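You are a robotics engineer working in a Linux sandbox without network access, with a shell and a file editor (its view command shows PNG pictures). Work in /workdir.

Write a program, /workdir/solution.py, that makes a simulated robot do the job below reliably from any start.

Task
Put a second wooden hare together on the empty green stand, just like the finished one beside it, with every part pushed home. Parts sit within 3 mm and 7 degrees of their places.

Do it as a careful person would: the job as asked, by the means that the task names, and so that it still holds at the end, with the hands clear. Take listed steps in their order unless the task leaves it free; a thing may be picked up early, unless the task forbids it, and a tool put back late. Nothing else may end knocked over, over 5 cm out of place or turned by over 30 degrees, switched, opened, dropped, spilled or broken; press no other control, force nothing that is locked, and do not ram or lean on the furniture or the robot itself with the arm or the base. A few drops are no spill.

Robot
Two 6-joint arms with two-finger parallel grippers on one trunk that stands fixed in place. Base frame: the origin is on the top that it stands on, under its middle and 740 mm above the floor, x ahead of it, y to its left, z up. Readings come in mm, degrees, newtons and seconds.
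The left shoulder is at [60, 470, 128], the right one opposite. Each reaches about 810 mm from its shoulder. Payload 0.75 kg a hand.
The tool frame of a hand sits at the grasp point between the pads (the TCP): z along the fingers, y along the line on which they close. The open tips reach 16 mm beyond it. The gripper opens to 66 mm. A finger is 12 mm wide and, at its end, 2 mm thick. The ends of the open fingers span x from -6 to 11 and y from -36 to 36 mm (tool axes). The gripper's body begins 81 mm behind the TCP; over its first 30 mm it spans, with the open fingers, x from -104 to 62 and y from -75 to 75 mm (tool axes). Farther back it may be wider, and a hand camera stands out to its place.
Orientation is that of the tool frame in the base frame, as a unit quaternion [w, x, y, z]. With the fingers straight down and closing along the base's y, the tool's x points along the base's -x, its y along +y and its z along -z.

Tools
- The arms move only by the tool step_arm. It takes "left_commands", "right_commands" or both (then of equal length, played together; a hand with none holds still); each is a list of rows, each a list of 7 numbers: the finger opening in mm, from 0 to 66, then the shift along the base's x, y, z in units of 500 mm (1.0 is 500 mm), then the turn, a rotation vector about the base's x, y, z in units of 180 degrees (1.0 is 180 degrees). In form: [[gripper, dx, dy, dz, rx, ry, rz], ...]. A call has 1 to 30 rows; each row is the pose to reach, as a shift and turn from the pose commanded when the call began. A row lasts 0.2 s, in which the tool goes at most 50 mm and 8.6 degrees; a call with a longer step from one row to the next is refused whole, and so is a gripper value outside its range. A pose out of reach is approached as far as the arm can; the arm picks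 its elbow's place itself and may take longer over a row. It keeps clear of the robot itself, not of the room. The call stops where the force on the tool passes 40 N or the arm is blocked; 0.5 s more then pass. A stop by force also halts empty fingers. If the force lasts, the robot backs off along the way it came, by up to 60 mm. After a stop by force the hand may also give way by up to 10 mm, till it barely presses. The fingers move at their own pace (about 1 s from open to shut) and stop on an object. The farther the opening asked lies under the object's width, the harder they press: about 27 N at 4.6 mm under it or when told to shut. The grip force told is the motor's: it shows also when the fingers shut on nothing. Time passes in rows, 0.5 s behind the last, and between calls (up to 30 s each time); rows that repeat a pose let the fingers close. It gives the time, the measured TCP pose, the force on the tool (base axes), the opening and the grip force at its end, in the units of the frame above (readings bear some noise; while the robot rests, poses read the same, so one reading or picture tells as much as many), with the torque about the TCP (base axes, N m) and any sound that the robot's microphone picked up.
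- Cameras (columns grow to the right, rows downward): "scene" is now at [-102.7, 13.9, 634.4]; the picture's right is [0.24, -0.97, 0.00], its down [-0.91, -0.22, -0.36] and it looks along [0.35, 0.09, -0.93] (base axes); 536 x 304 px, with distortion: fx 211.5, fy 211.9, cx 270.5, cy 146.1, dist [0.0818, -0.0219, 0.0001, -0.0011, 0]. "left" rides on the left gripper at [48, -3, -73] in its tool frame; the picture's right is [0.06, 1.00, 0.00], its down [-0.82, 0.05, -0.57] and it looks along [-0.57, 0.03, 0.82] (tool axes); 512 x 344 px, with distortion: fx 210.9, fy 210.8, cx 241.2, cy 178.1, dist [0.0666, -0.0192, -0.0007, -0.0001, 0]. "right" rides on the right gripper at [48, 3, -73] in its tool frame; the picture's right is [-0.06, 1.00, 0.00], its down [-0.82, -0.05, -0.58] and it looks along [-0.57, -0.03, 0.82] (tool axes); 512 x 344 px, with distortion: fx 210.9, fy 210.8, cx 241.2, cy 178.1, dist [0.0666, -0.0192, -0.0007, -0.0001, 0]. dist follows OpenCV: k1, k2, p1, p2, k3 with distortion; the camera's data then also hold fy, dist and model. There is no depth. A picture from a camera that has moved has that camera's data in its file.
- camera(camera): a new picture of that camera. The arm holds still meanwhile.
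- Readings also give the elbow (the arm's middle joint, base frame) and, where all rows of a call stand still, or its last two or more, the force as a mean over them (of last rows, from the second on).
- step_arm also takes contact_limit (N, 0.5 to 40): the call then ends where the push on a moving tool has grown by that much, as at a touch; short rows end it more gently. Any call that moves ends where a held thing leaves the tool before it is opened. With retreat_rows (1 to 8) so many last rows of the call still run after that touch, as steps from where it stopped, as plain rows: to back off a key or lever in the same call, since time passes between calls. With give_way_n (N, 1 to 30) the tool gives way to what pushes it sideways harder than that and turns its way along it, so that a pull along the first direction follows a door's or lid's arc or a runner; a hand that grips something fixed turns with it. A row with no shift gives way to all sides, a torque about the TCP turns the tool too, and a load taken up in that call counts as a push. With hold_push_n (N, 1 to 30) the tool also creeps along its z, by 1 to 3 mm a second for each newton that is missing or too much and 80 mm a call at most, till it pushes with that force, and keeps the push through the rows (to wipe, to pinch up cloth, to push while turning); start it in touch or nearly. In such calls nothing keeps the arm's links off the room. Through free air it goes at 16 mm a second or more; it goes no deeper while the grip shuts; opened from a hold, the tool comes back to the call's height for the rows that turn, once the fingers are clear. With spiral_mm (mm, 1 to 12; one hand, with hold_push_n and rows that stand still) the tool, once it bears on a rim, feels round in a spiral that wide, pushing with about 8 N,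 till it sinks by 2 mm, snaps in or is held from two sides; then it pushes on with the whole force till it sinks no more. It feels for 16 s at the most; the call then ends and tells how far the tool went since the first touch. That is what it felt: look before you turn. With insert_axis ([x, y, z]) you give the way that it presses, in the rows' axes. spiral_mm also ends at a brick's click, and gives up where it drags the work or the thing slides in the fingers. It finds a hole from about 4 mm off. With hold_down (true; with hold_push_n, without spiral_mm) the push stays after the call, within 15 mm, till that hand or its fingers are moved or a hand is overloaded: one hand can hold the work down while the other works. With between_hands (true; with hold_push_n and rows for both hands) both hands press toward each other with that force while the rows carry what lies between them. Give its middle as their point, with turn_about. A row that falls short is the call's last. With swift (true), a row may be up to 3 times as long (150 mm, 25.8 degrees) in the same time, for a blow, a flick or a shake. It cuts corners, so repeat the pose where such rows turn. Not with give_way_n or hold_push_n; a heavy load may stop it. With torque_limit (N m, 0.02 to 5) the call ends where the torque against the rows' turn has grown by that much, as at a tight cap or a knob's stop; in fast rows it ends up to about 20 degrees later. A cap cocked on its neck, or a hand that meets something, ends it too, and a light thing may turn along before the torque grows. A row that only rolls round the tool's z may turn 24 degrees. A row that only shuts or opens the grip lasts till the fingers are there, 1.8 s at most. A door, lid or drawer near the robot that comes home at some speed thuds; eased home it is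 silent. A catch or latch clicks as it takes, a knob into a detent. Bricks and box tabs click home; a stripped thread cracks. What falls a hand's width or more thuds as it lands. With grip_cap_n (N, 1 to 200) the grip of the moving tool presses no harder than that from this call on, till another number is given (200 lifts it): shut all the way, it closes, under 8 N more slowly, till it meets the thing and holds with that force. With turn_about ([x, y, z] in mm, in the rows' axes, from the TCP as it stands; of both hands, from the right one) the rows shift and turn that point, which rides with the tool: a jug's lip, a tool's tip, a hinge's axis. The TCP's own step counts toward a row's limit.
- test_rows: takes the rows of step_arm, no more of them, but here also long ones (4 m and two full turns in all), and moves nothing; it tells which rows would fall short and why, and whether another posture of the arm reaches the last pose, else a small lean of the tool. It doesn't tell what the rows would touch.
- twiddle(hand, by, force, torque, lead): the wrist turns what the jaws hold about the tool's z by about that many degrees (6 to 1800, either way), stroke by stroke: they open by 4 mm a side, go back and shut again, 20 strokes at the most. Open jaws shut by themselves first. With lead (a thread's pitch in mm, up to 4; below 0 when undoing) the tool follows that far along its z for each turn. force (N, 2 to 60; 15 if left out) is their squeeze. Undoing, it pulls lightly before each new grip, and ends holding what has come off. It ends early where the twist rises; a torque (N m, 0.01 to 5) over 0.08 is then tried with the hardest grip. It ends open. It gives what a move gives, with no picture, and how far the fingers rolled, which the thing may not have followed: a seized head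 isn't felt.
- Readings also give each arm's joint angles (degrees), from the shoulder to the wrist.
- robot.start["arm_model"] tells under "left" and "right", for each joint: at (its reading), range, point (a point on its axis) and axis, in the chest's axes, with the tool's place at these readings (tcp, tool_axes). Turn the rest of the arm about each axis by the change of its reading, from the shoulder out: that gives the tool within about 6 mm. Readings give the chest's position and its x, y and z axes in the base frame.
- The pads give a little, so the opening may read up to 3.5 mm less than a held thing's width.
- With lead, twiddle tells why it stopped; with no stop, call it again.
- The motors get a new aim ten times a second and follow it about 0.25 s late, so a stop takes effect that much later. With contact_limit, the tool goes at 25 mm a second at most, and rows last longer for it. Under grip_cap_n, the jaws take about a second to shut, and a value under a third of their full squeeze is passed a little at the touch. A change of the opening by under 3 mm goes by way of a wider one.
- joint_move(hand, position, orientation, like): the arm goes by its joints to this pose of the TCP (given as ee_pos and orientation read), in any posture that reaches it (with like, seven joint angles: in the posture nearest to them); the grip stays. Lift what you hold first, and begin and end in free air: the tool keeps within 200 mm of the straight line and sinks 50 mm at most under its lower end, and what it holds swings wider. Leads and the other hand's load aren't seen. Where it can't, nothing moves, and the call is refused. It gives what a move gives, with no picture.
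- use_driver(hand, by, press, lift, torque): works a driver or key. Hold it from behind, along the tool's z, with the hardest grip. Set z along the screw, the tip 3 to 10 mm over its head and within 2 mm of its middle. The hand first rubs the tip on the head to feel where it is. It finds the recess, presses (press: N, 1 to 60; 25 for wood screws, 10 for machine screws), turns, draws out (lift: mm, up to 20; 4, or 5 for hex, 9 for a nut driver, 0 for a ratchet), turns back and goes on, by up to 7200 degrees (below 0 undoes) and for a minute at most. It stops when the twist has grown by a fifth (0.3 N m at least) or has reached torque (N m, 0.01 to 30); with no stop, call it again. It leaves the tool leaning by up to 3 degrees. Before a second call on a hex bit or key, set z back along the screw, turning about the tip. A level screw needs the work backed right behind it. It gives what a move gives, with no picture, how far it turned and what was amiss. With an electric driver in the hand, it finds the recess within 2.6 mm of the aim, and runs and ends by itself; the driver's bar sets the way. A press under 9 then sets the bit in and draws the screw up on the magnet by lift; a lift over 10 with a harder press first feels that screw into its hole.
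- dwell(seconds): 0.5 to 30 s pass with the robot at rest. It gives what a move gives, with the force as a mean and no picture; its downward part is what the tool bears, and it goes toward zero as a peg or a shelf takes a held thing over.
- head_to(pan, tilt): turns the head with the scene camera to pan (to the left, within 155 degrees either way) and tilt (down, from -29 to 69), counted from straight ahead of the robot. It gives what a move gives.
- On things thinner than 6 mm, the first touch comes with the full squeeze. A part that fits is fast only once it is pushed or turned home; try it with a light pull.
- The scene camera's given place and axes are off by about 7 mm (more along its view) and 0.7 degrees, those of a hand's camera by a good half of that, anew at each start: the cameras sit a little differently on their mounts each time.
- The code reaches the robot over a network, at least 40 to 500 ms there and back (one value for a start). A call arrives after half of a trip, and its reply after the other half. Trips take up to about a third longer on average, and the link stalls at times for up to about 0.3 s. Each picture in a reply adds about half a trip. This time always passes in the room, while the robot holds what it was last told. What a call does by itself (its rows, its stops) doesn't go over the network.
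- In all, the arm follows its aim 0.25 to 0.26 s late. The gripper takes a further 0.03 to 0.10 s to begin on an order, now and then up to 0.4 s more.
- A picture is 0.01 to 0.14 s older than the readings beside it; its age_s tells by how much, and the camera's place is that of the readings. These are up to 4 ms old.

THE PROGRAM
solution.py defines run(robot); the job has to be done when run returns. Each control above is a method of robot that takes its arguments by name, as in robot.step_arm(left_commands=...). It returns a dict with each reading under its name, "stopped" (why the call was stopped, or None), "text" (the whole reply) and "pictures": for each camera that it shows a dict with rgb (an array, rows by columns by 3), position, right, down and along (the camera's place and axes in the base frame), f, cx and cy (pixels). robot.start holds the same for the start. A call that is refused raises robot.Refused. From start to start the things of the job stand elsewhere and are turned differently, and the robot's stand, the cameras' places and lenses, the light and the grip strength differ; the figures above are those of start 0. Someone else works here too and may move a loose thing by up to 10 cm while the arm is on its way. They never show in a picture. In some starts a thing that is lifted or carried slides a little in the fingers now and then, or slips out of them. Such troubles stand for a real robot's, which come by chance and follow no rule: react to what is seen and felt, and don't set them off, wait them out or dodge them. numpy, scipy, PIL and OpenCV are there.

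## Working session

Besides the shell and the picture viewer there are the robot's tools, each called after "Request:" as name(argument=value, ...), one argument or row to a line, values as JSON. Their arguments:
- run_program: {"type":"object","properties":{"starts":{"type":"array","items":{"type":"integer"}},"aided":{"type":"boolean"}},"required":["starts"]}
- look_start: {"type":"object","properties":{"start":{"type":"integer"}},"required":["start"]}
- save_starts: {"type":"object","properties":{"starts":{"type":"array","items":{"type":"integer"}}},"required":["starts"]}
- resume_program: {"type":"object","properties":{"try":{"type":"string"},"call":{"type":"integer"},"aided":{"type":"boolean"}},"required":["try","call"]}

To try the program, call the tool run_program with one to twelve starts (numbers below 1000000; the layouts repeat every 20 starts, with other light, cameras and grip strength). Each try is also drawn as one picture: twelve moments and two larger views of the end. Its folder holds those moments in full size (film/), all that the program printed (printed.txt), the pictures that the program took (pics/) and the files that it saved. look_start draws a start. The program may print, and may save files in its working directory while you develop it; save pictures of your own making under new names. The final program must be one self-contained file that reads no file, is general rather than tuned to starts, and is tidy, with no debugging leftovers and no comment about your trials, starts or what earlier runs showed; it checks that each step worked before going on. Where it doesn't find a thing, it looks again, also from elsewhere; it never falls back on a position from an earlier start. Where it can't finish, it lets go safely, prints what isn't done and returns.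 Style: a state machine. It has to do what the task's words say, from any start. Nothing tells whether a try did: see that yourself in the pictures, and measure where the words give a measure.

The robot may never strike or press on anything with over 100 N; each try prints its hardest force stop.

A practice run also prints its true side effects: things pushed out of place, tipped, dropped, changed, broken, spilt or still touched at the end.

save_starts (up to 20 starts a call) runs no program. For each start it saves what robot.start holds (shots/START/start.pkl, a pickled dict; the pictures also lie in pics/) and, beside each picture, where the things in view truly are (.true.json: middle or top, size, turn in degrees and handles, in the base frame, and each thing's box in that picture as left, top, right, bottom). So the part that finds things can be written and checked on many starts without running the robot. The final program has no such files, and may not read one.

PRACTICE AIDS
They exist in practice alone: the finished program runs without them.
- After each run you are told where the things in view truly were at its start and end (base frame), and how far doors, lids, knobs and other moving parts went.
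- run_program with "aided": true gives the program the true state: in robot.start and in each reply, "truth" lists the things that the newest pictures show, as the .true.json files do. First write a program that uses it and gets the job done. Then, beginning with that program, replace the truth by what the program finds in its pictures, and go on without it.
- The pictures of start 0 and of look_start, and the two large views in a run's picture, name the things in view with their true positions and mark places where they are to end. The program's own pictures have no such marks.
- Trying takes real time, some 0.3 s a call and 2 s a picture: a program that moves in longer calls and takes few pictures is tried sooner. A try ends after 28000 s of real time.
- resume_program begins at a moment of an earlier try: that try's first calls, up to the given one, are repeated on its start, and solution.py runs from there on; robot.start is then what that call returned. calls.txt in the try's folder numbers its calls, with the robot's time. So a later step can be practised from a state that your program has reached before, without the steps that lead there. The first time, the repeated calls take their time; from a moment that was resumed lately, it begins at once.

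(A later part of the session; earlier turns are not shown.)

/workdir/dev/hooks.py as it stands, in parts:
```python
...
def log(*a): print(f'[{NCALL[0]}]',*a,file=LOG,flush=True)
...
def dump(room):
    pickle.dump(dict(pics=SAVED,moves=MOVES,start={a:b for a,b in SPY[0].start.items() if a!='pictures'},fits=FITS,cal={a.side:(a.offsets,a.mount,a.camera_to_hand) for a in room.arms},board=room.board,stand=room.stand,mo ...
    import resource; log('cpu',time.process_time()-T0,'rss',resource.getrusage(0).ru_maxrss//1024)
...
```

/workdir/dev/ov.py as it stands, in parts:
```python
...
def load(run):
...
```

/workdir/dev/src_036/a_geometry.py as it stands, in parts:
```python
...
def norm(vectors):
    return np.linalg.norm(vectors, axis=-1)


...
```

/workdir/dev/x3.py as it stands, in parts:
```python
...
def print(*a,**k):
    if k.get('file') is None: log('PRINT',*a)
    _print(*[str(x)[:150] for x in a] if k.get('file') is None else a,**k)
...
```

```bash
cd /workdir/runs; for s in 121 122 125 129; do echo "#### $s"; grep -nE -B9 -A16 "PRINT Setback" 036_start$s/log.txt | cut -c1-170 | head -52; done
```

```text
#### 121
135-[227]    loose True [-0.47 -0.45  0.5   0.28 -0.11 -0.07] 0.58/304 pic[71]
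136-[229]    loose True [-0.38 -0.21  0.72  0.12 -0.11  0.07] 0.59/377 pic[72]
137-[234]    creep left 0.7 strain [-0.62 -0.43 -1.34] calls 5 F [ 7.2  4.9 -0.8]
138-[236]    grip 0.0 -> 53.1
139-[238]    held [ 0.32 -0.01 -0.14 -0.04 -0.09 -0.42] 0.57/429 0.55/431 pic[73] w53.1 0.3s
140-[238] == carry t=652 cpu=246 body
141-[238]   -> None [281.  -31.5   6. ] h180.0 t0.0
142-[238] == set_down t=652 cpu=247 body
143-[239]    STOPPED stopped in row 12 (right hand): the held thing left the tool; the commanded pose is now the measured one
144:[239] PRINT Setback: the body slipped in the fingers
145-[239] == recover t=658 cpu=249 body
146-[239] == save_slip t=658 cpu=249 body
147-[240]    grip 0.0 -> 0.0
148-[240] == recover t=659 cpu=249 body
149-[241] == choose t=662 cpu=249 
150-[244]   stock pic 74 lost [] missing ['body']
151-[248]    identify body at [ 376. -180.   12.] [ 357.1 -186.2   21.7] h150.4 t89.8 0.54/369 pic[75, 76] 7.2s
152-[248]   inspect True
153-[248]   -> body [ 357.1 -186.2   21.7] h150.4 t89.8 right w 54 open 66.0 cost 8.0 0.5 z [-0.24 -0.43 -0.87]
154-[248] == pick t=677 cpu=272 body
155-[250]    loose True [ 0.45  0.5   1.23 -0.01  0.19  0.34] 0.47/304 pic[77]
156-[252]    loose True [-0.23 -0.52 -0.    0.17 -0.05 -0.13] 0.52/371 pic[78]
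157-[257]    creep left -0.4 strain [0. 0. 0.] calls 5 F [ 6.6  6.5 -2.3]
158-[258]    grip 0.0 -> 52.9
159-[260]    held [ 0.26 -0.15 -0.47 -0.09 -0.53  0.44] 0.55/439 0.51/441 pic[79] w52.9 0.2s
160-[260] == carry t=715 cpu=274 body
#### 122
29-[100]    loose True [-0.42 -0.19 -0.25  0.64 -0.05 -0.01] 0.62/316 pic[39]
30-[102]    loose True [-0.12 -0.19 -0.16  0.15  0.    0.06] 0.65/366 pic[40]
31-[107]    creep left 0.4 strain [ 0.   -0.   -0.09] calls 5 F [-0.7 -1.4  0.8]
32-[108]    grip 0.0 -> 41.2
33-[110]    held [ -0.14  -0.11   8.81  -0.57 -17.44   0.3 ] 0.28/406 0.65/391 0.65/388 0.64/387 pic[41] w40.9 1.2s
34-[110] == carry t=371 cpu=190 feet
35-[110]   -> (0, 0) False
36-[110] == approach t=371 cpu=190 feet
37-[111]    STOPPED stopped in row 7 (right hand): the held thing left the tool; the commanded pose is now the measured one
38:[111] PRINT Setback: the feet slipped in the fingers
39-[111] == recover t=376 cpu=190 feet
40-[111] == save_slip t=376 cpu=190 feet
41-[112]    grip 0.0 -> 0.0
42-[112] == recover t=376 cpu=190 feet
43-[113] == choose t=379 cpu=190 
44-[116]   stock pic 42 lost [] missing ['feet']
45-[121]    identify feet at [ 300. -104.   18.] [ 318.9 -101.5    6.3] h-115.4 t0.6 0.53/274 pic[43, 44] 2.6s
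46-[121]   inspect True
47-[121]   -> feet [ 318.9 -101.5    6.3] h-115.4 t0.6 right w 42 open 60 cost 0.0 1.7 z [ 0.01 -0.   -1.  ]
48-[121] == pick t=398 cpu=197 feet
49-[124]    loose True [-0.84  0.14  0.34 -0.32  0.34  0.11] 0.53/240 pic[45]
50-[126]    loose True [ 0.12  0.21  0.09 -0.17 -0.09  0.03] 0.47/288 pic[46]
51-[130]    creep left 0.4 strain [0. 0. 0.] calls 4 F [0.1 0.6 0.8]
52-[131]    grip 0.0 -> 41.2
53-[133]    held [-0.42 -0.03  1.68  0.3   3.54  0.17] 0.43/304 pic[47] w41.2 0.1s
54-[133] == carry t=420 cpu=199 feet
#### 125
236-[334] == pick t=695 cpu=280 arm
237-[337]    loose True [ 0.35  0.85 -0.19 -0.   -0.02  0.47] 0.43/97 pic[103]
238-[339]    loose True [-0.61  0.32 -0.46  0.51 -0.35  0.06] 0.45/113 pic[104]
239-[343]    creep left -0.4 strain [0. 0. 0.] calls 4 F [ 1.1 -1.8  1.6]
240-[344]    grip 0.0 -> 7.9
241-[346]    held [-0.78 -0.11 -0.2  -0.6  -0.84  1.28] 0.51/95 pic[105] w7.9 0.1s
242-[346] == carry t=743 cpu=310 arm
243-[346]   -> None [ 253.8 -119.7   14.6] h0.0 t90.0
244-[346] == set_down t=743 cpu=310 arm
245:[346] PRINT Setback: no clear way
246-[346] == recover t=743 cpu=323 arm
247-[347] == carry t=758 cpu=323 arm
248-[347]   -> None [ 253.8 -119.7   14.6] h0.0 t90.0
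249-[347] == set_down t=758 cpu=323 arm
250-[350]    held [ 0.57  0.02 -0.54  0.44 -1.07 -1.05] 0.48/100 pic[106] w7.9 0.1s
251-[356]    creep left 10.8 strain [ 0.    0.   -2.57] calls 5 F [ 1.  -0.4 11.1]
252-[356] == let_go t=776 cpu=329 arm
253-[359]    grip 23.9 -> 24.0
254-[361]    loose True [-0.03 -0.13  0.27  0.17  0.74  0.06] 0.53/97 pic[107]
255-[361] == choose t=781 cpu=329 
256-[364]   stock pic 108 lost [] missing []
257-[364]   -> arm [ 254.4 -118.4   13.4] h154.8 t91.1 right w 9 open 27 cost 5.8 0.0 z [-0.78  0.01 -0.63]
258-[364] == pick t=787 cpu=337 arm
259-[367]    loose True [-0.05 -0.46  0.09 -1.49 -1.69 -0.31] 0.53/97 pic[109]
260-[369]    loose True [ 0.11  0.22  0.06 -0.06  0.27 -0.12] 0.50/112 pic[110]
261-[373]    creep left 0.6 strain [0. 0. 0.] calls 4 F [ 3.6  4.8 -1.7]
#### 129
30-[105] == choose t=358 cpu=174 
31-[108]   stock pic 41 lost [] missing ['feet']
32-[114]    identify feet at [ 220. -200.   18.] [ 231.1 -212.4    7.3] h9.3 t0.1 0.49/224 pic[42, 43] 2.5s
33-[114]   inspect True
34-[114]   -> feet [ 231.1 -212.4    7.3] h9.3 t0.1 right w 42 open 60 cost 2.0 0.0 z [ 0. -0. -1.]
35-[114] == pick t=378 cpu=189 feet
36-[119]    loose True [-0.7   0.58 -1.79 -0.1   0.04 -0.04] 0.62/234 pic[44]
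37-[121]    loose True [ 0.   -0.1   0.17  0.09  0.07 -0.08] 0.58/267 pic[45]
38-[123]    creep left 11.8 strain [-0.01 -0.01 -4.06] calls 2 F [-2.8 -1.8 19.3]
39:[123] PRINT Setback: the fingers did not get round the feet
40-[123] == recover t=407 cpu=191 feet
41-[126] == choose t=410 cpu=191 
42-[130]   stock pic 46 lost [] missing []
43-[130]   -> feet [ 230.4 -211.9    5.7] h9.2 t0.2 right w 42 open 60 cost 2.0 0.0 z [-0. -0. -1.]
44-[130] == pick t=419 cpu=197 feet
45-[132]    loose True [-0.86 -0.06 -0.03  0.06 -0.12  0.  ] 0.60/258 pic[47]
46-[134]    loose True [-0.21 -0.06  0.14  0.12 -0.12  0.06] 0.54/322 pic[48]
47-[137]    creep left 11.6 strain [ 0.02  0.   -7.06] calls 3 F [-3.4 -4.5 23.5]
48:[137] PRINT Setback: the fingers did not get round the feet
49-[137] == recover t=432 cpu=198 feet
50-[140] == choose t=436 cpu=198 
51-[143]   stock pic 49 lost [] missing []
52-[143]   -> feet [ 229.4 -212.     5.7] h9.2 t0.1 right w 42 open 60 cost 4.7 1.9 z [ 0.5   0.08 -0.86]
53-[143] == pick t=441 cpu=206 feet
54-[145]    loose True [ 0.23  0.5  -0.24 -0.01 -0.21 -0.  ] 0.52/257 pic[50]
55-[147]    loose True [-0.24 -0.3  -0.22  0.05 -0.11  0.03] 0.43/301 pic[51]
56-[152]    creep left 0.7 strain [0. 0. 0.] calls 5 F [-0.4 -0.4  2.4]
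57-[153]    grip 0.0 -> 40.9
58-[155]    held [ 0.48  0.35 -0.12  0.13 -0.34  1.62] 0.31/355 0.22/306 0.24/343 0.17/298 pic[52] w40.9 1.1s
59-[155] == carry t=462 cpu=208 feet
60-[155]   -> (0, 0) False
61-[155] == approach t=462 cpu=208 feet
62-[156] == post_watcher t=466 cpu=209 feet
63-[158]    watcher (array([104., 177.,  75.]), 'own', array([-56.,   0.,  71.])) 2.5s
64-[160]    hare [-0.47 -0.48 -0.93 -0.03  0.09  0.26] 0.61/161 pic[53] 0.1s
```

```bash
cd /workdir/dev; export OMP_NUM_THREADS=1; sed -n 40,80p ov.py; python - <<'E'
import cv2,pickle,numpy as np
D=pickle.load(open('/workdir/runs/036_start129/dump.pkl','rb'))
ims=[cv2.imdecode(D['pics'][i]['rgb'],1)[::-1,::-1] for i in (42,43,44,45)]
cv2.imwrite('/workdir/v/a.png',np.vstack([np.hstack(ims[:2]),np.hstack(ims[2:])]))
print(D['board'][:3,3],D['stand'][:3,3])
E
grep -n "BOARD =" -A14 ../src/c_parts.py
```

```text
def sheet(ims,cols,name='/workdir/v/a.png'):
    H=max(i.shape[0] for i in ims); W=max(i.shape[1] for i in ims)
    ims=[cv2.copyMakeBorder(i,0,H-i.shape[0],0,W-i.shape[1],0) for i in ims]
    while len(ims)%cols: ims.append(ims[0]*0)
    cv2.imwrite(name,np.vstack([np.hstack(ims[i:i+cols]) for i in range(0,len(ims),cols)]))
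if __name__=='__main__':
    ims=[]; full=False
    for a in sys.argv[2:]:
        if '_' in a: D=load(a); continue
        full=a.endswith('f'); bare=a.endswith('b'); i=int(a.rstrip('fb')); p=picture(D['pics'][i])
        F={}
        for f in D['fits']:
            if f['pics'] and i in f['pics'] and f['pose'] is not None: F[f['tag']+str(f['name'])]=f
        F=list(F.values())[::-1]
        items=[(shape_of(f['name']),f['pose']) for f in F]
        ims.append(draw(p,items,512 if full or not F else 380,f'{i} '+' '.join(f"{f['tag']} {f['score']:.2f}" for f in F),(0,0,512,344) if full or not F else None,lines=not bare))
    sheet(ims,int(sys.argv[1]))
[240.35061878  18.42695241   0.        ] [ 2.34744737e+02  2.46187227e+01 -1.85241315e-01]
```

View /workdir/v/a.png

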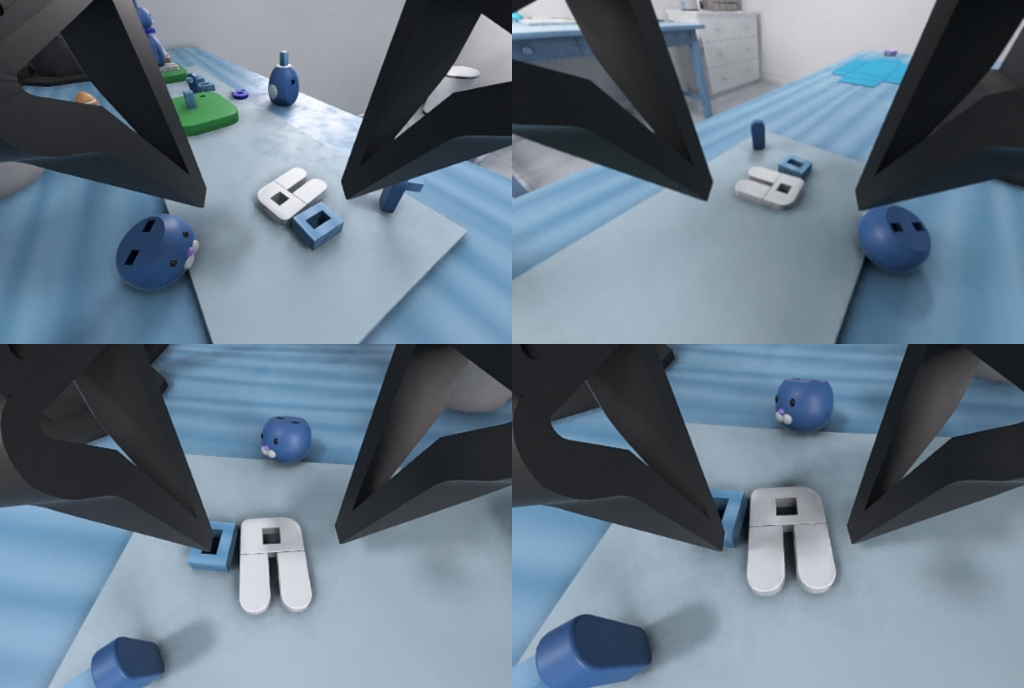

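```bash
cd /workdir/dev; export OMP_NUM_THREADS=1; cat ../src/c_parts.py | cut -c1-175; grep -n "def clearance" -A32 ../src/b_shapes.py
```

```text
# ---------------------------------------------------------------- the robot's own shapes
# The hand frame has the tool's axes, and its origin midway between the fingertips.

DOWN = turn(Y, 180)
WRIST = Shape([(piece, BLACK) for piece in (
    box(-33, 20, -76, 76, -118, -94), box(20, 58, -24, 24, -128, -80),
    box(-107, -33, -32, 32, -158, -108), box(-50, 35, -40, 40, -250, -118))])
FOREARM_SHAPE = Shape([(prism(circle(48, 8), -20, 330)[:, [2, 0, 1]], BLACK)])
TRUNK = Shape([(piece, BLACK) for piece in (
    prism(circle(48, 16), 0, 46), prism(circle(34, 12), 46, 108),
    np.vstack([level(circle(24, 8), 108), level(circle(24, 8) - [130, 0], 600)]))])
ARM_BASE = Shape([(prism(circle(115, 12), 0, 30), BLACK), (prism(circle(70, 12), 30, 190), BLACK)])


@lru_cache(256)
def fingers(opening):
    """The tapered ends of both fingers, and their roots."""
    def section(side, z, x0, x1, inner, outer):
        return [[x, side * (opening / 2 + y), z] for x in (x0, x1) for y in (inner, outer)]

    ends, roots = [], []
    for side in (1, -1):
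        waist = section(side, -45, -21.2, 14, 4.2, 21.3)
        ends.append((section(side, 0, -5, 5, 0, 1.7) + waist, BLACK))
        roots.append((waist + section(side, -58, -33, 25, 5, 31) + section(side, -95, -33, 25, 6, 32), BLACK))
    return Shape(ends), Shape(roots)


def hand_shapes(hand, opening):
    return [(shape, hand) for shape in (*fingers(round(opening, 1)), WRIST)]


# ---------------------------------------------------------------- the things of the job
# A part's frame has x to the hare's front, y to its left and z up, as the part sits in the hare.

BOARD_TOP, STAND_TOP = 6.0, 22.0
RACK_SLOTS = shift(-45, 108, 19), shift(-45, 160, 19)
ANY_LEAN = range(-135, 136, 15)


@dataclass(eq=False)
class Grasp:
    hand: np.ndarray
    width: float
    cost: float


@dataclass(eq=False)
class Kind:
    name: str
    shape: Shape
    seats: list                     # its places in the stand's frame
    travel: float                   # how far it slides on or in
    grasps: list
    rests: list                     # sides that may face up, each with the cost of setting it down so
    joint: tuple = (0, 0, 0)        # the point that enters first
    way: tuple = (0, 0, -1)         # the direction in which it goes home
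    turns: int = 1                  # how many turns about z fill a seat alike

    def __post_init__(self):
        self.paint, self.way = self.shape.pieces[0].paint, np.array(self.way, float)
        self.grasps = [grasp for grasp in self.grasps
                       if clearance(hand_shapes(grasp.hand, grasp.width + 3), [(self.shape, np.eye(4))], 1) > 0.8]


def hole(x, y, z, length, width=None, facing=Z):
    return level(rectangle(x, y, length, width), z), DARK, facing, 0


def grasps(centre, across, width, depth, best_lean, leans, cost=0.0):
    """Grasps that close along a line and come from above, leaning about that line.

    The fingertips reach depth beyond the centre. A negative lean lowers the hand's camera.
    """
    result = []
    for closing in (across, -across):
        upright = frame(np.c_[np.cross(Z, closing), closing, -Z], centre)
        result += [Grasp(upright @ turn(Y, lean) @ shift(z=depth), width, cost + min(((lean - best_lean) / 30) ** 2, 8))
                   for lean in leans]
    return result


def spins(count):
    return [turn(Z, 360 * k / count) for k in range(count)]


def rolled(angles, cost=np.inf):
    """The rests of a round thing that lies on its side."""
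    return [(turn(Z, angle)[:3, 0], cost) for angle in angles]


def make_stand():
    plate = prism(rounded(-48, 48, -60, 60, (30, 30, 24, 24)), BOARD_TOP, STAND_TOP)
    return Shape([(plate, GREEN), (peg(12, 12, STAND_TOP, 47, x=-10), WOOD)], [hole(20, 39.1, STAND_TOP, 8.5)])


def make_board():
    rack = rectangle(-45, 134, 26, 84)
    holders = (45, 168, 26, 32, 8.5, 8.5), (45, 112.5, 30, 24, 17.6, 9.5), (-6, -266.5, 30, 24, 17.6, 9.5)
    blocks = [(prism(outline, BOARD_TOP, 19), WOOD) for outline in (rack, *(rectangle(*h[:4]) for h in holders))]
    slots = [(level(rectangle(*h[:2], *h[4:]), 19), DARK, Z, k) for k, h in enumerate(holders, 2)]
    return Shape([(box(-95, 95, -330, 330, 0, BOARD_TOP), GREY), *blocks], slots)


def make_feet():
    toe = rounded(13.5, 46, 3, 21, (8.4, 0.5, 0.5, 8.4), 4)
    outlines = [rounded(-15, 13.5, -21, 21, (0.5, 6.6, 6.6, 0.5), 4), toe, toe * [1, -1]]
    shape = Shape([(slab(part, 0, 9, 0.5), WHITE) for part in outlines], [hole(0, 0, 9, 12), hole(0, 0, 0, 12, facing=-Z)])
    holds = [grasp for x, cost in ((2, 0), (12, 0.7), (24, 2), (34, 3))
             for z, extra in ((1.8, 0), (3.5, 0.7), (5, 2))
             for grasp in grasps((x, 0, z), Y, 42, 0, 0, range(-45, 46, 15), cost + extra)]
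    return Kind("feet", shape, [shift(-10, 0, 22)], 25, holds, [(Z, 0)])


def make_body():
    trunk = barrel((0, 6, 16, 28, 40, 50, 58, 64), (16.9, 22.75, 26.5, 27.2, 25.75, 22.75, 18, 11.7), 15, 40)
    trunk[:, 1] = trunk[:, 1].clip(-22, 22)
    y, z = (circle(1, 20) * [10.7, 12.2] + [0, 27.6]).T
    belly = np.c_[np.sqrt((27.1 - 0.0075 * (z - 25.5) ** 2) ** 2 - y ** 2), y, z]
    sides = [(level(rectangle(0, 42, 8), 22 * side)[:, [0, 2, 1]], DARK, side * Y, 0) for side in (1, -1)]
    shape = Shape([(trunk, BROWN), (peg(10, 10, 64, 84), WOOD), (ball((-28, 0, 16), 8.05, 20), WHITE)],
                  [hole(0, 0, 0, 12, facing=-Z), (belly, WHITE, unit(belly * [1, 1, 0]), 0), *sides])
    holds = grasps((0, 0, 36), Y, 44, 8, -15, ANY_LEAN)
    for angle, (depth, cost) in product(range(-30, 31, 15), ((11, 4), (6, 8))):
        holds += grasps((0, 0, 33), turn(Z, angle)[:3, 0], 54, depth, 0, ANY_LEAN, cost)
    rests = [(Z, 0), (Y, 1), (-Y, 1), (-X, 3)] + rolled((0, 45, 135, 225, 315))
    return Kind("body", shape, [shift(-10, 0, 31)], 16, holds, rests)


def make_collar():
    wing = np.array([[x, y, side * z] for x in (13.5, 20.9) for y, z in ((0, 1.2), (13, 3.75)) for side in (1, -1)])
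    shape = Shape([(piece, RED) for piece in (slab(circle(15), -4, 4, 1), wing, wing * [1, -1, 1], ball((19.8, 0, 0), 3))],
                  [hole(0, 0, 4, 10), hole(0, 0, -4, 10, facing=-Z)])
    holds = [grasp for angle in (0, -15, 15) for z, extra in ((-2.3, 0), (-1, 0.7), (0.5, 2))
             for grasp in grasps((0, 0, z), turn(Z, angle)[:3, 1], 30, 0, 0, range(-45, 46, 15), extra + abs(angle) / 8)]
    holds += [grasp for z, extra in ((-2.3, 3), (-1, 4)) for grasp in grasps((3, 0, z), X, 36, 0, 0, range(-45, 46, 15), extra)]
    return Kind("collar", shape, [shift(-10, 0, 99)], 20, holds, [(Z, 0)], (0, 0, -4))


def make_head():
    pieces = [(barrel(np.linspace(0, 34, 5), (14.5, 21.35, 22.8, 21.55, 15.95), 11, 40), BROWN),
              (ball((22.3, 0, 15), 2.9), PINK)]
    for side in (1, -1):
        pieces += [(ball((20.9, 3.8 * side, 10.7), np.array([2.8, 5.3, 3.7])), WHITE),
                   (ball((20.1, 8.7 * side, 22), np.array([1.85, 1.85, 2.4])), DARK)]
    shape = Shape(pieces, [hole(0, 0, 0, 10, facing=-Z), hole(0, 9.5, 34, 6, 8), hole(0, -9.5, 34, 6, 8)])
    holds = [grasp for angle in range(-45, 46, 15)
             for grasp in grasps((0, 0, 18), turn(Z, angle)[:3, 1], 46, 8, -15, ANY_LEAN, abs(angle) / 45)]
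    holds += [grasp for angle in (-30, 0, 30) for grasp in grasps((1, 0, 18), turn(Z, angle)[:3, 0], 48, 6, 0, ANY_LEAN, 8)]
    rests = [(Z, 0), (-Z, 1), (X, 6)] + rolled(range(60, 360, 60))
    return Kind("head", shape, [shift(-10, 0, 103)], 12, holds, rests)


def make_ear():
    def leaf(profile):
        return np.array(profile + [(-y, z) for y, z in profile[::-1]])

    blade = leaf([(5.8, 0), (7.95, 25), (7.5, 32), (2.7, 50.1), (0.7, 52)])
    inside = leaf([(2.1, 7.7), (4.5, 27.2), (3.8, 33), (0.9, 44.6)])
    shape = Shape([(slab(blade, -2.95, 2.95, 0.6)[:, [2, 0, 1]], BROWN), (peg(5.8, 8, 0, -11), WOOD)],
                  [(level(inside, 3)[:, [2, 0, 1]], PINK, X, 0)])
    holds = grasps((0, 0, 28), X, 6, 8, -15, range(-60, 61, 15)) + grasps((0, 0, 28), Y, 16, 8, -15, range(-60, 61, 15), 1)
    for x, (z, width, cost) in product((-1.5, 1.5), ((28, 16, 3), (36, 13.5, 4))):
        holds += grasps((x, 0, z), Y, width, 0, 0, [lean for lean in ANY_LEAN if abs(lean) > 15], cost)
    # An ear that lies on its face is turned over by leaning it back on its peg, from where it sinks on to its back.
    rests = [(X, 0), (-X, 0), (Z + 0.35 * X, 15)]
    return Kind("ear", shape, [shift(-10, -9.5, 137), shift(-10, 9.5, 137)], 11, holds, rests, (0, 0, -11))


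def make_arm():
    plate = rounded(-8.55, 8.55, -30.8, 9, (8, 8, 4.6, 4.6), 4)
    plate[:, 0] *= np.interp(plate[:, 1], (-26, 1), (0.925, 1))
    shape = Shape([(slab(plate, 0, 8.8, 0.6)[:, [0, 2, 1]], BROWN), (peg(8, 8, 0, -12)[:, [0, 2, 1]], WOOD)])
    leans = [side * lean for side in (1, -1) for lean in (40, 45, 50, *range(60, 151, 15))]
    holds = grasps((0, 4.4, -25), Y, 9, 2, 0, leans, 4) + grasps((0, -1.6, 0), Y, 21, 3, 0, leans, 6)
    for y, side in ((6, 1), (4, -1)):
        for grasp in grasps((0, y, -7), X, 17, 0, 0, range(-75, 76, 15)):
            outward = np.degrees(np.arcsin(-grasp.hand[1, 2]))
            if (outward + 1) * side > 0:
                holds.append(Grasp(grasp.hand, grasp.width, min(((outward - 30) / 30) ** 2, 3) + (grasp.hand[1, 0] < 0)))
    seats = [shift(-10, 22, 73), shift(-10, -22, 73) @ turn(Z, 180)]
    rests = [(Z, 2), (X, 0), (-X, 0), (-Y, 0), (Y + 0.45 * Z, 0)]
    return Kind("arm", shape, seats, 12, holds, rests, (0, -12, 0), (0, -1, 0))


def make_egg_peg():
    """The egg's peg, with the creases between its faces as marks."""
    crease = [[4, 4, 0], [4, 4, -9.5], [3.999, 4, -9.5]]
    return Shape([(np.vstack([prism(rectangle(0, 0, 8), 0, -9.5), level(rectangle(0, 0, 7), -10)]), WOOD)],
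                 [(carry(spin, crease), OAK, spin[:3, :3] @ unit(X + Y), 0) for spin in spins(4)])


def make_egg():
    profile = CubicSpline((0, 3.3, 8.4, 15, 21.7, 28.4, 33.4), np.square((5.9, 9.7, 12, 12.95, 11.85, 8.6, 2)))
    bands = (0, 1.5, 4, 7, 10.7), (10.7, 13.1), (13.1, 16, 19), (19, 21.2), (21.2, 24, 26.5, 28.8, 30.8, 32.2, 33.1, 33.4)
    pieces = [(turned(band, np.sqrt(profile(band)), 28), (BLUE, WHITE)[k % 2]) for k, band in enumerate(bands)]
    shape = Shape(pieces + [(EGG_PEG.points[EGG_PEG.pieces[0].corners], WOOD)])
    holds = [grasp for angle in range(0, 180, 15)
             for grasp in grasps((0, 0, 15), turn(Z, angle)[:3, 1], 26, 7, -30, (-120, -90, *range(-60, 61, 15), 90, 120))]
    rests = [(Z, 2)] + rolled((0,), 10) + rolled((30, 60))
    return Kind("egg", shape, [shift(20, 39, 21.7)], 10, holds, rests, (0, 0, -10), turns=4)


STAND, BOARD, EGG_PEG = make_stand(), make_board(), make_egg_peg()
FEET, EGG, BODY, ARM, COLLAR, HEAD, EAR = KINDS = (
    make_feet(), make_egg(), make_body(), make_arm(), make_collar(), make_head(), make_ear())
NEEDS = {BODY: FEET, ARM: BODY, COLLAR: BODY, HEAD: COLLAR, EAR: HEAD}
HOSTS = {ARM: BODY, COLLAR: BODY, HEAD: BODY, EAR: HEAD}
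EGG_SHELL = Shape([(EGG.shape.points[piece.corners], piece.paint) for piece in EGG.shape.pieces[:-1]])
UNKNOWN_PART = Shape([(prism(circle(32, 12), 0, 90), BROWN)])


def assembly(fitted):
    """The stand with these seats filled: pairs of a kind and the number of its seat."""
    return joined([(STAND, np.eye(4))] + [(kind.shape, kind.seats[number]) for kind, number in fitted])


FINISHED_HARE = assembly([(kind, number) for kind in KINDS for number in range(len(kind.seats))])


def pokes():
    """Poses of the shut hand, in an arm's frame, in which the fingertips touch the arm's outer face."""
    hands = [shift(z=-5) @ turn(Z, swing) @ turn(X, -lean) @ DOWN @ spin
             for swing in (-30, 0, 30) for lean in (45, 60) for spin in spins(4)]
    return [Grasp(shift(y=ARM.shape.high[1] - carry(hand, fingers(0)[0].points)[:, 1].min()) @ hand, 0, 0) for hand in hands]
66:def clearance(movers, obstacles, horizon=20.0):
67-    """The least gap between two lists of placed shapes, if that is under horizon."""
68-    for shape, pose in movers:
69-        for other, place in obstacles:
70-            between = inverse(place) @ pose
71-            middle = carry(between, shape.middle)
72-            if norm(middle - middle.clip(other.low, other.high)) < shape.radius + max(horizon, 0):
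73-                horizon = other.distance(carry(between, shape.skin), horizon)
74-                horizon = shape.distance(carry(inverse(between), other.skin), horizon)
75-    return horizon
76-
77-
78-def rectangle(x, y, length, width=None):
79-    half = np.array([length, length if width is None else width]) / 2
80-    return np.array([[1, 1], [-1, 1], [-1, -1], [1, -1]]) * half + [x, y]
81-
82-
83-def rounded(x0, x1, y0, y1, radii, steps=5):
84-    arcs = []
85-    corners = [(x1, y1, 1, 1), (x0, y1, -1, 1), (x0, y0, -1, -1), (x1, y0, 1, -1)]
86-    for quarter, ((x, y, sx, sy), r) in enumerate(zip(corners, radii)):
87-        a = (quarter + np.linspace(0, 1, steps + 1)) * np.pi / 2
88-        arcs.append(np.c_[x - sx * r + r * np.cos(a), y - sy * r + r * np.sin(a)])
89-    return np.vstack(arcs)
90-
91-
92-def circle(radius, steps=32):
93-    a = np.arange(steps) * 2 * np.pi / steps
94-    return np.c_[np.cos(a), np.sin(a)] * radius
95-
96-
97-def level(outline, z):
98-    return np.c_[outline, np.full(len(outline), z)]
```

```bash
cd /workdir/runs; python - <<'E'
import glob,re,numpy as np,collections
low=collections.defaultdict(list)
for f in sorted(glob.glob('0[23][056]_start*/log.txt')):
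    st=None;part=None
    for l in open(f):
        m=re.match(r'\[(\d+)\] == (\w+) t=\S+ cpu=\S+ ?(\w*)',l)
        if m: st,part=m.group(2),m.group(3)
        m=re.match(r'\[(\d+)\]\s+held \[(.*?)\] (.*) pic',l)
        if m:
            d=np.array(m.group(2).split(),float); sc=[float(x.split('/')[0]) for x in m.group(3).split()]
            if not sc: continue
            if st=='pick': low[part].append(sc[0] if np.linalg.norm(d[:3])<3 else max(sc))
            if (np.linalg.norm(d[:3])>4 or (st=='pick' and max(sc[:1])<0.2)) and not f.startswith('020'): print(f[:12],m.group(1),st,part,d.round(1),m.group(3)[:50])
for k,v in low.items(): print(k,len(v),np.sort(v)[:12])
E
```

```text
026_start25/ 126 approach feet [ 1.6 -0.2  8.2 -0.4 21.3 -0.2] 0.18/342 0.54/308 0.53/311 0.26/303
026_start25/ 252 approach body [-4.1  0.5  4.6  0.9 -0.2  0.4] 0.35/505 0.54/489 0.54/488 0.49/488 0.53/475
035_start103 316 set_down body [ 4.   0.2  2.6 -0.3  0.6 -0.8] 0.12/353 0.52/360 0.52/360 0.52/360 0.47/386
035_start112 274 approach body [  7.3  -0.6   4.8 -97.5   3.  142. ] 0.46/557 0.53/502
035_start112 282 approach body [  -7.5    1.2   -5.1  101.4   -3.7 -147.5] 0.59/443 0.61/478
036_start122 110 pick feet [ -0.1  -0.1   8.8  -0.6 -17.4   0.3] 0.28/406 0.65/391 0.65/388 0.64/387
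036_start126 448 post_watcher arm [-2.4  0.1 -3.2 -0.4  2.2  0.6] 0.37/110 0.50/103 0.51/102 0.42/93
036_start127 224 pick body [-0. -0.  0. -0.  0. -0.] 0.04/363 0.25/315 0.23/316 0.21/319 0.04/413
036_start127 284 pick body [ 6.4  0.2 15.1 -0.6  0.2  0.1] 0.08/371 0.49/331 0.49/332 0.27/259 0.42/292
feet 39 [0.29 0.31 0.31 0.33 0.35 0.36 0.36 0.37 0.37 0.37 0.38 0.39]
egg 45 [0.34 0.37 0.4  0.42 0.44 0.44 0.45 0.45 0.47 0.48 0.49 0.52]
body 59 [0.04 0.27 0.31 0.31 0.32 0.33 0.33 0.35 0.37 0.37 0.39 0.4 ]
arm 108 [0.24 0.35 0.35 0.37 0.37 0.37 0.39 0.39 0.39 0.4  0.4  0.4 ]
collar 45 [0.4  0.43 0.43 0.52 0.53 0.53 0.54 0.54 0.54 0.55 0.57 0.57]
head 34 [0.44 0.48 0.52 0.52 0.53 0.56 0.57 0.58 0.59 0.59 0.59 0.59]
ear 68 [0.21 0.25 0.27 0.31 0.31 0.33 0.34 0.34 0.35 0.36 0.38 0.39]
```

```bash
cd /workdir/dev; export OMP_NUM_THREADS=1; cat ed.py; sed -n 1,65p ../src/b_shapes.py; cat rp.sh; cat rr.py | head -30
```

```text
def edit(p,*pairs):
    p='/workdir/src/'+p; s=open(p).read()
    for a,b in zip(pairs[::2],pairs[1::2]):
        assert s.count(a)==1,(p,a,s.count(a)); s=s.replace(a,b)
    open(p,'w').write(s)
# ---------------------------------------------------------------- shapes

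GREEN, RED, BROWN, WOOD, WHITE, BLUE, DARK, PINK, BLACK, GREY, OAK = range(11)
Piece = namedtuple("Piece", "corners paint planes middle radius")
Mark = namedtuple("Mark", "corners paint normals piece")


class Shape:
    """A rigid thing: convex pieces, and marks (holes and patches of paint) drawn on them."""

    def __init__(self, pieces, marks=()):
        loops = [np.asarray(item[0], float) for item in (*pieces, *marks)]
        self.points = np.vstack(loops)
        ends = np.cumsum([0] + [len(loop) for loop in loops])
        spans = [np.arange(a, b) for a, b in zip(ends, ends[1:])]
        self.pieces = []
        for span, (_, paint) in zip(spans, pieces):
            points = self.points[span]
            planes = np.unique(ConvexHull(points).equations.round(4), axis=0)
            middle = (points.min(0) + points.max(0)) / 2
            self.pieces.append(Piece(span, paint, planes, middle, norm(points - middle).max()))
        self.marks = [Mark(span, paint, np.broadcast_to(normals, (len(span), 3)), piece)
                      for span, (_, paint, normals, piece) in zip(spans[len(pieces):], marks)]
        self.low, self.high = self.points.min(0), self.points.max(0)
        self.middle = (self.low + self.high) / 2
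        self.radius = norm(self.points - self.middle).max()

    @cached_property
    def skin(self):
        """Points about 4 mm apart along the edges of the pieces."""
        points = []
        for piece in self.pieces:
            corners = self.points[piece.corners]
            points.append(corners)
            sides = np.unique(np.sort(ConvexHull(corners).simplices[:, [0, 1, 1, 2, 2, 0]].reshape(-1, 2)), axis=0)
            points += [np.linspace(a, b, int(norm(b - a) / 4) + 2) for a, b in corners[sides] if norm(b - a) > 6]
        points = np.vstack(points)
        return points[np.unique((points / 3).round(), axis=0, return_index=True)[1]]

    def distance(self, points, horizon):
        """How near the points come (negative inside), if that is under horizon."""
        points = points[np.maximum(self.low - points, points - self.high).max(1) < horizon]
        for piece in self.pieces:
            near = points[norm(points - piece.middle) < piece.radius + max(horizon, 0)]
            if len(near):
                horizon = min(horizon, (near @ piece.planes[:, :3].T + piece.planes[:, 3]).max(1).min())
        return horizon


def joined(things):
    """One shape out of several, each at its pose."""
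    pieces, marks = [], []
    for shape, pose in things:
        points = carry(pose, shape.points)
        marks += [(points[m.corners], m.paint, m.normals @ pose[:3, :3].T, m.piece + len(pieces)) for m in shape.marks]
        pieces += [(points[piece.corners], piece.paint) for piece in shape.pieces]
    return Shape(pieces, marks)


def resting(shape, up):
    """The pose of a shape that lies with this side up and its middle over the origin."""
    pose = frame(Rotation.align_vectors([Z], [up])[0].as_matrix(), (0, 0, 0))
    return shift(*-carry(pose, shape.middle)) @ pose


export OMP_NUM_THREADS=1; n=$1; k=$2; shift; shift
python rp1.py $n 0/2 $k "$@" & python rp1.py $n 1/2 $k "$@"; wait; python rp2.py $n
"""room_of(run,call): the room as the program knew it"""
from ov import *
import time
def room_of(run,call,pictures=None):
    D=load(run)
    class R: pass
    r=R(); r.start=dict(D['start']); r.start['pictures']={s:dict(rgb=np.zeros((8,8,3),np.uint8),f=1,cx=1,cy=1,right=T[:3,0],down=T[:3,1],along=T[:3,2],position=T[:3,3]) for s,T in {s:D['pics'][i]['pose'] for i,s in enumerate(('left','right'))}.items()}
    arms=[Arm(r,'left'),Arm(r,'right')]; room=Room(arms)
    for a in arms: a.offsets,a.mount,a.camera_to_hand=D['cal'][a.side]; a.joints=a.rest
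    F=[f for f in D['fits'] if f['call']<=call and f['pose'] is not None]
    hare=[f for f in F if f['tag']=='hare']
    room.board,room.model=D['board'],D['model']; room.stand=levelled(hare[-1]['pose']) if hare else D['stand']
    fitted=hare[-1]['name'] if hare and isinstance(hare[-1]['name'],tuple) else ()
    room.set_fitted([(BYNAME[k],n) for k,n in fitted])
    for f in F:
        if f['tag']=='id' and f['score']>.22 and f['count']>40:
            p=Part(BYNAME[f['name']],f['pose'],np.eye(6))
            room.loose=[q for q in room.loose if norm(q.middle-p.middle)>15 or q.kind is not p.kind]
            if all(norm(q.middle-p.middle)>15 for q in room.loose): room.loose.append(p)
    return D,room
def spots_of(room,part):
    spots=[]; things=room.things(part)+room.fixtures(); holders=carry(room.board,[p.middle for p in BOARD.pieces[1:]])
    for x,y in product((-135,-45,45,135),range(-220,221,40)):
        spot=carry(room.board,[x,y,0]); gap=min(clearance([(UNKNOWN_PART,shift(*spot))],things,60),norm(holders-spot).min()-50)
        if spot[0]<360 and gap>10: spots.append((abs(spot[1])/4-gap,spot))
    return [s for _,s in sorted(spots,key=itemgetter(0))[:6]]
```

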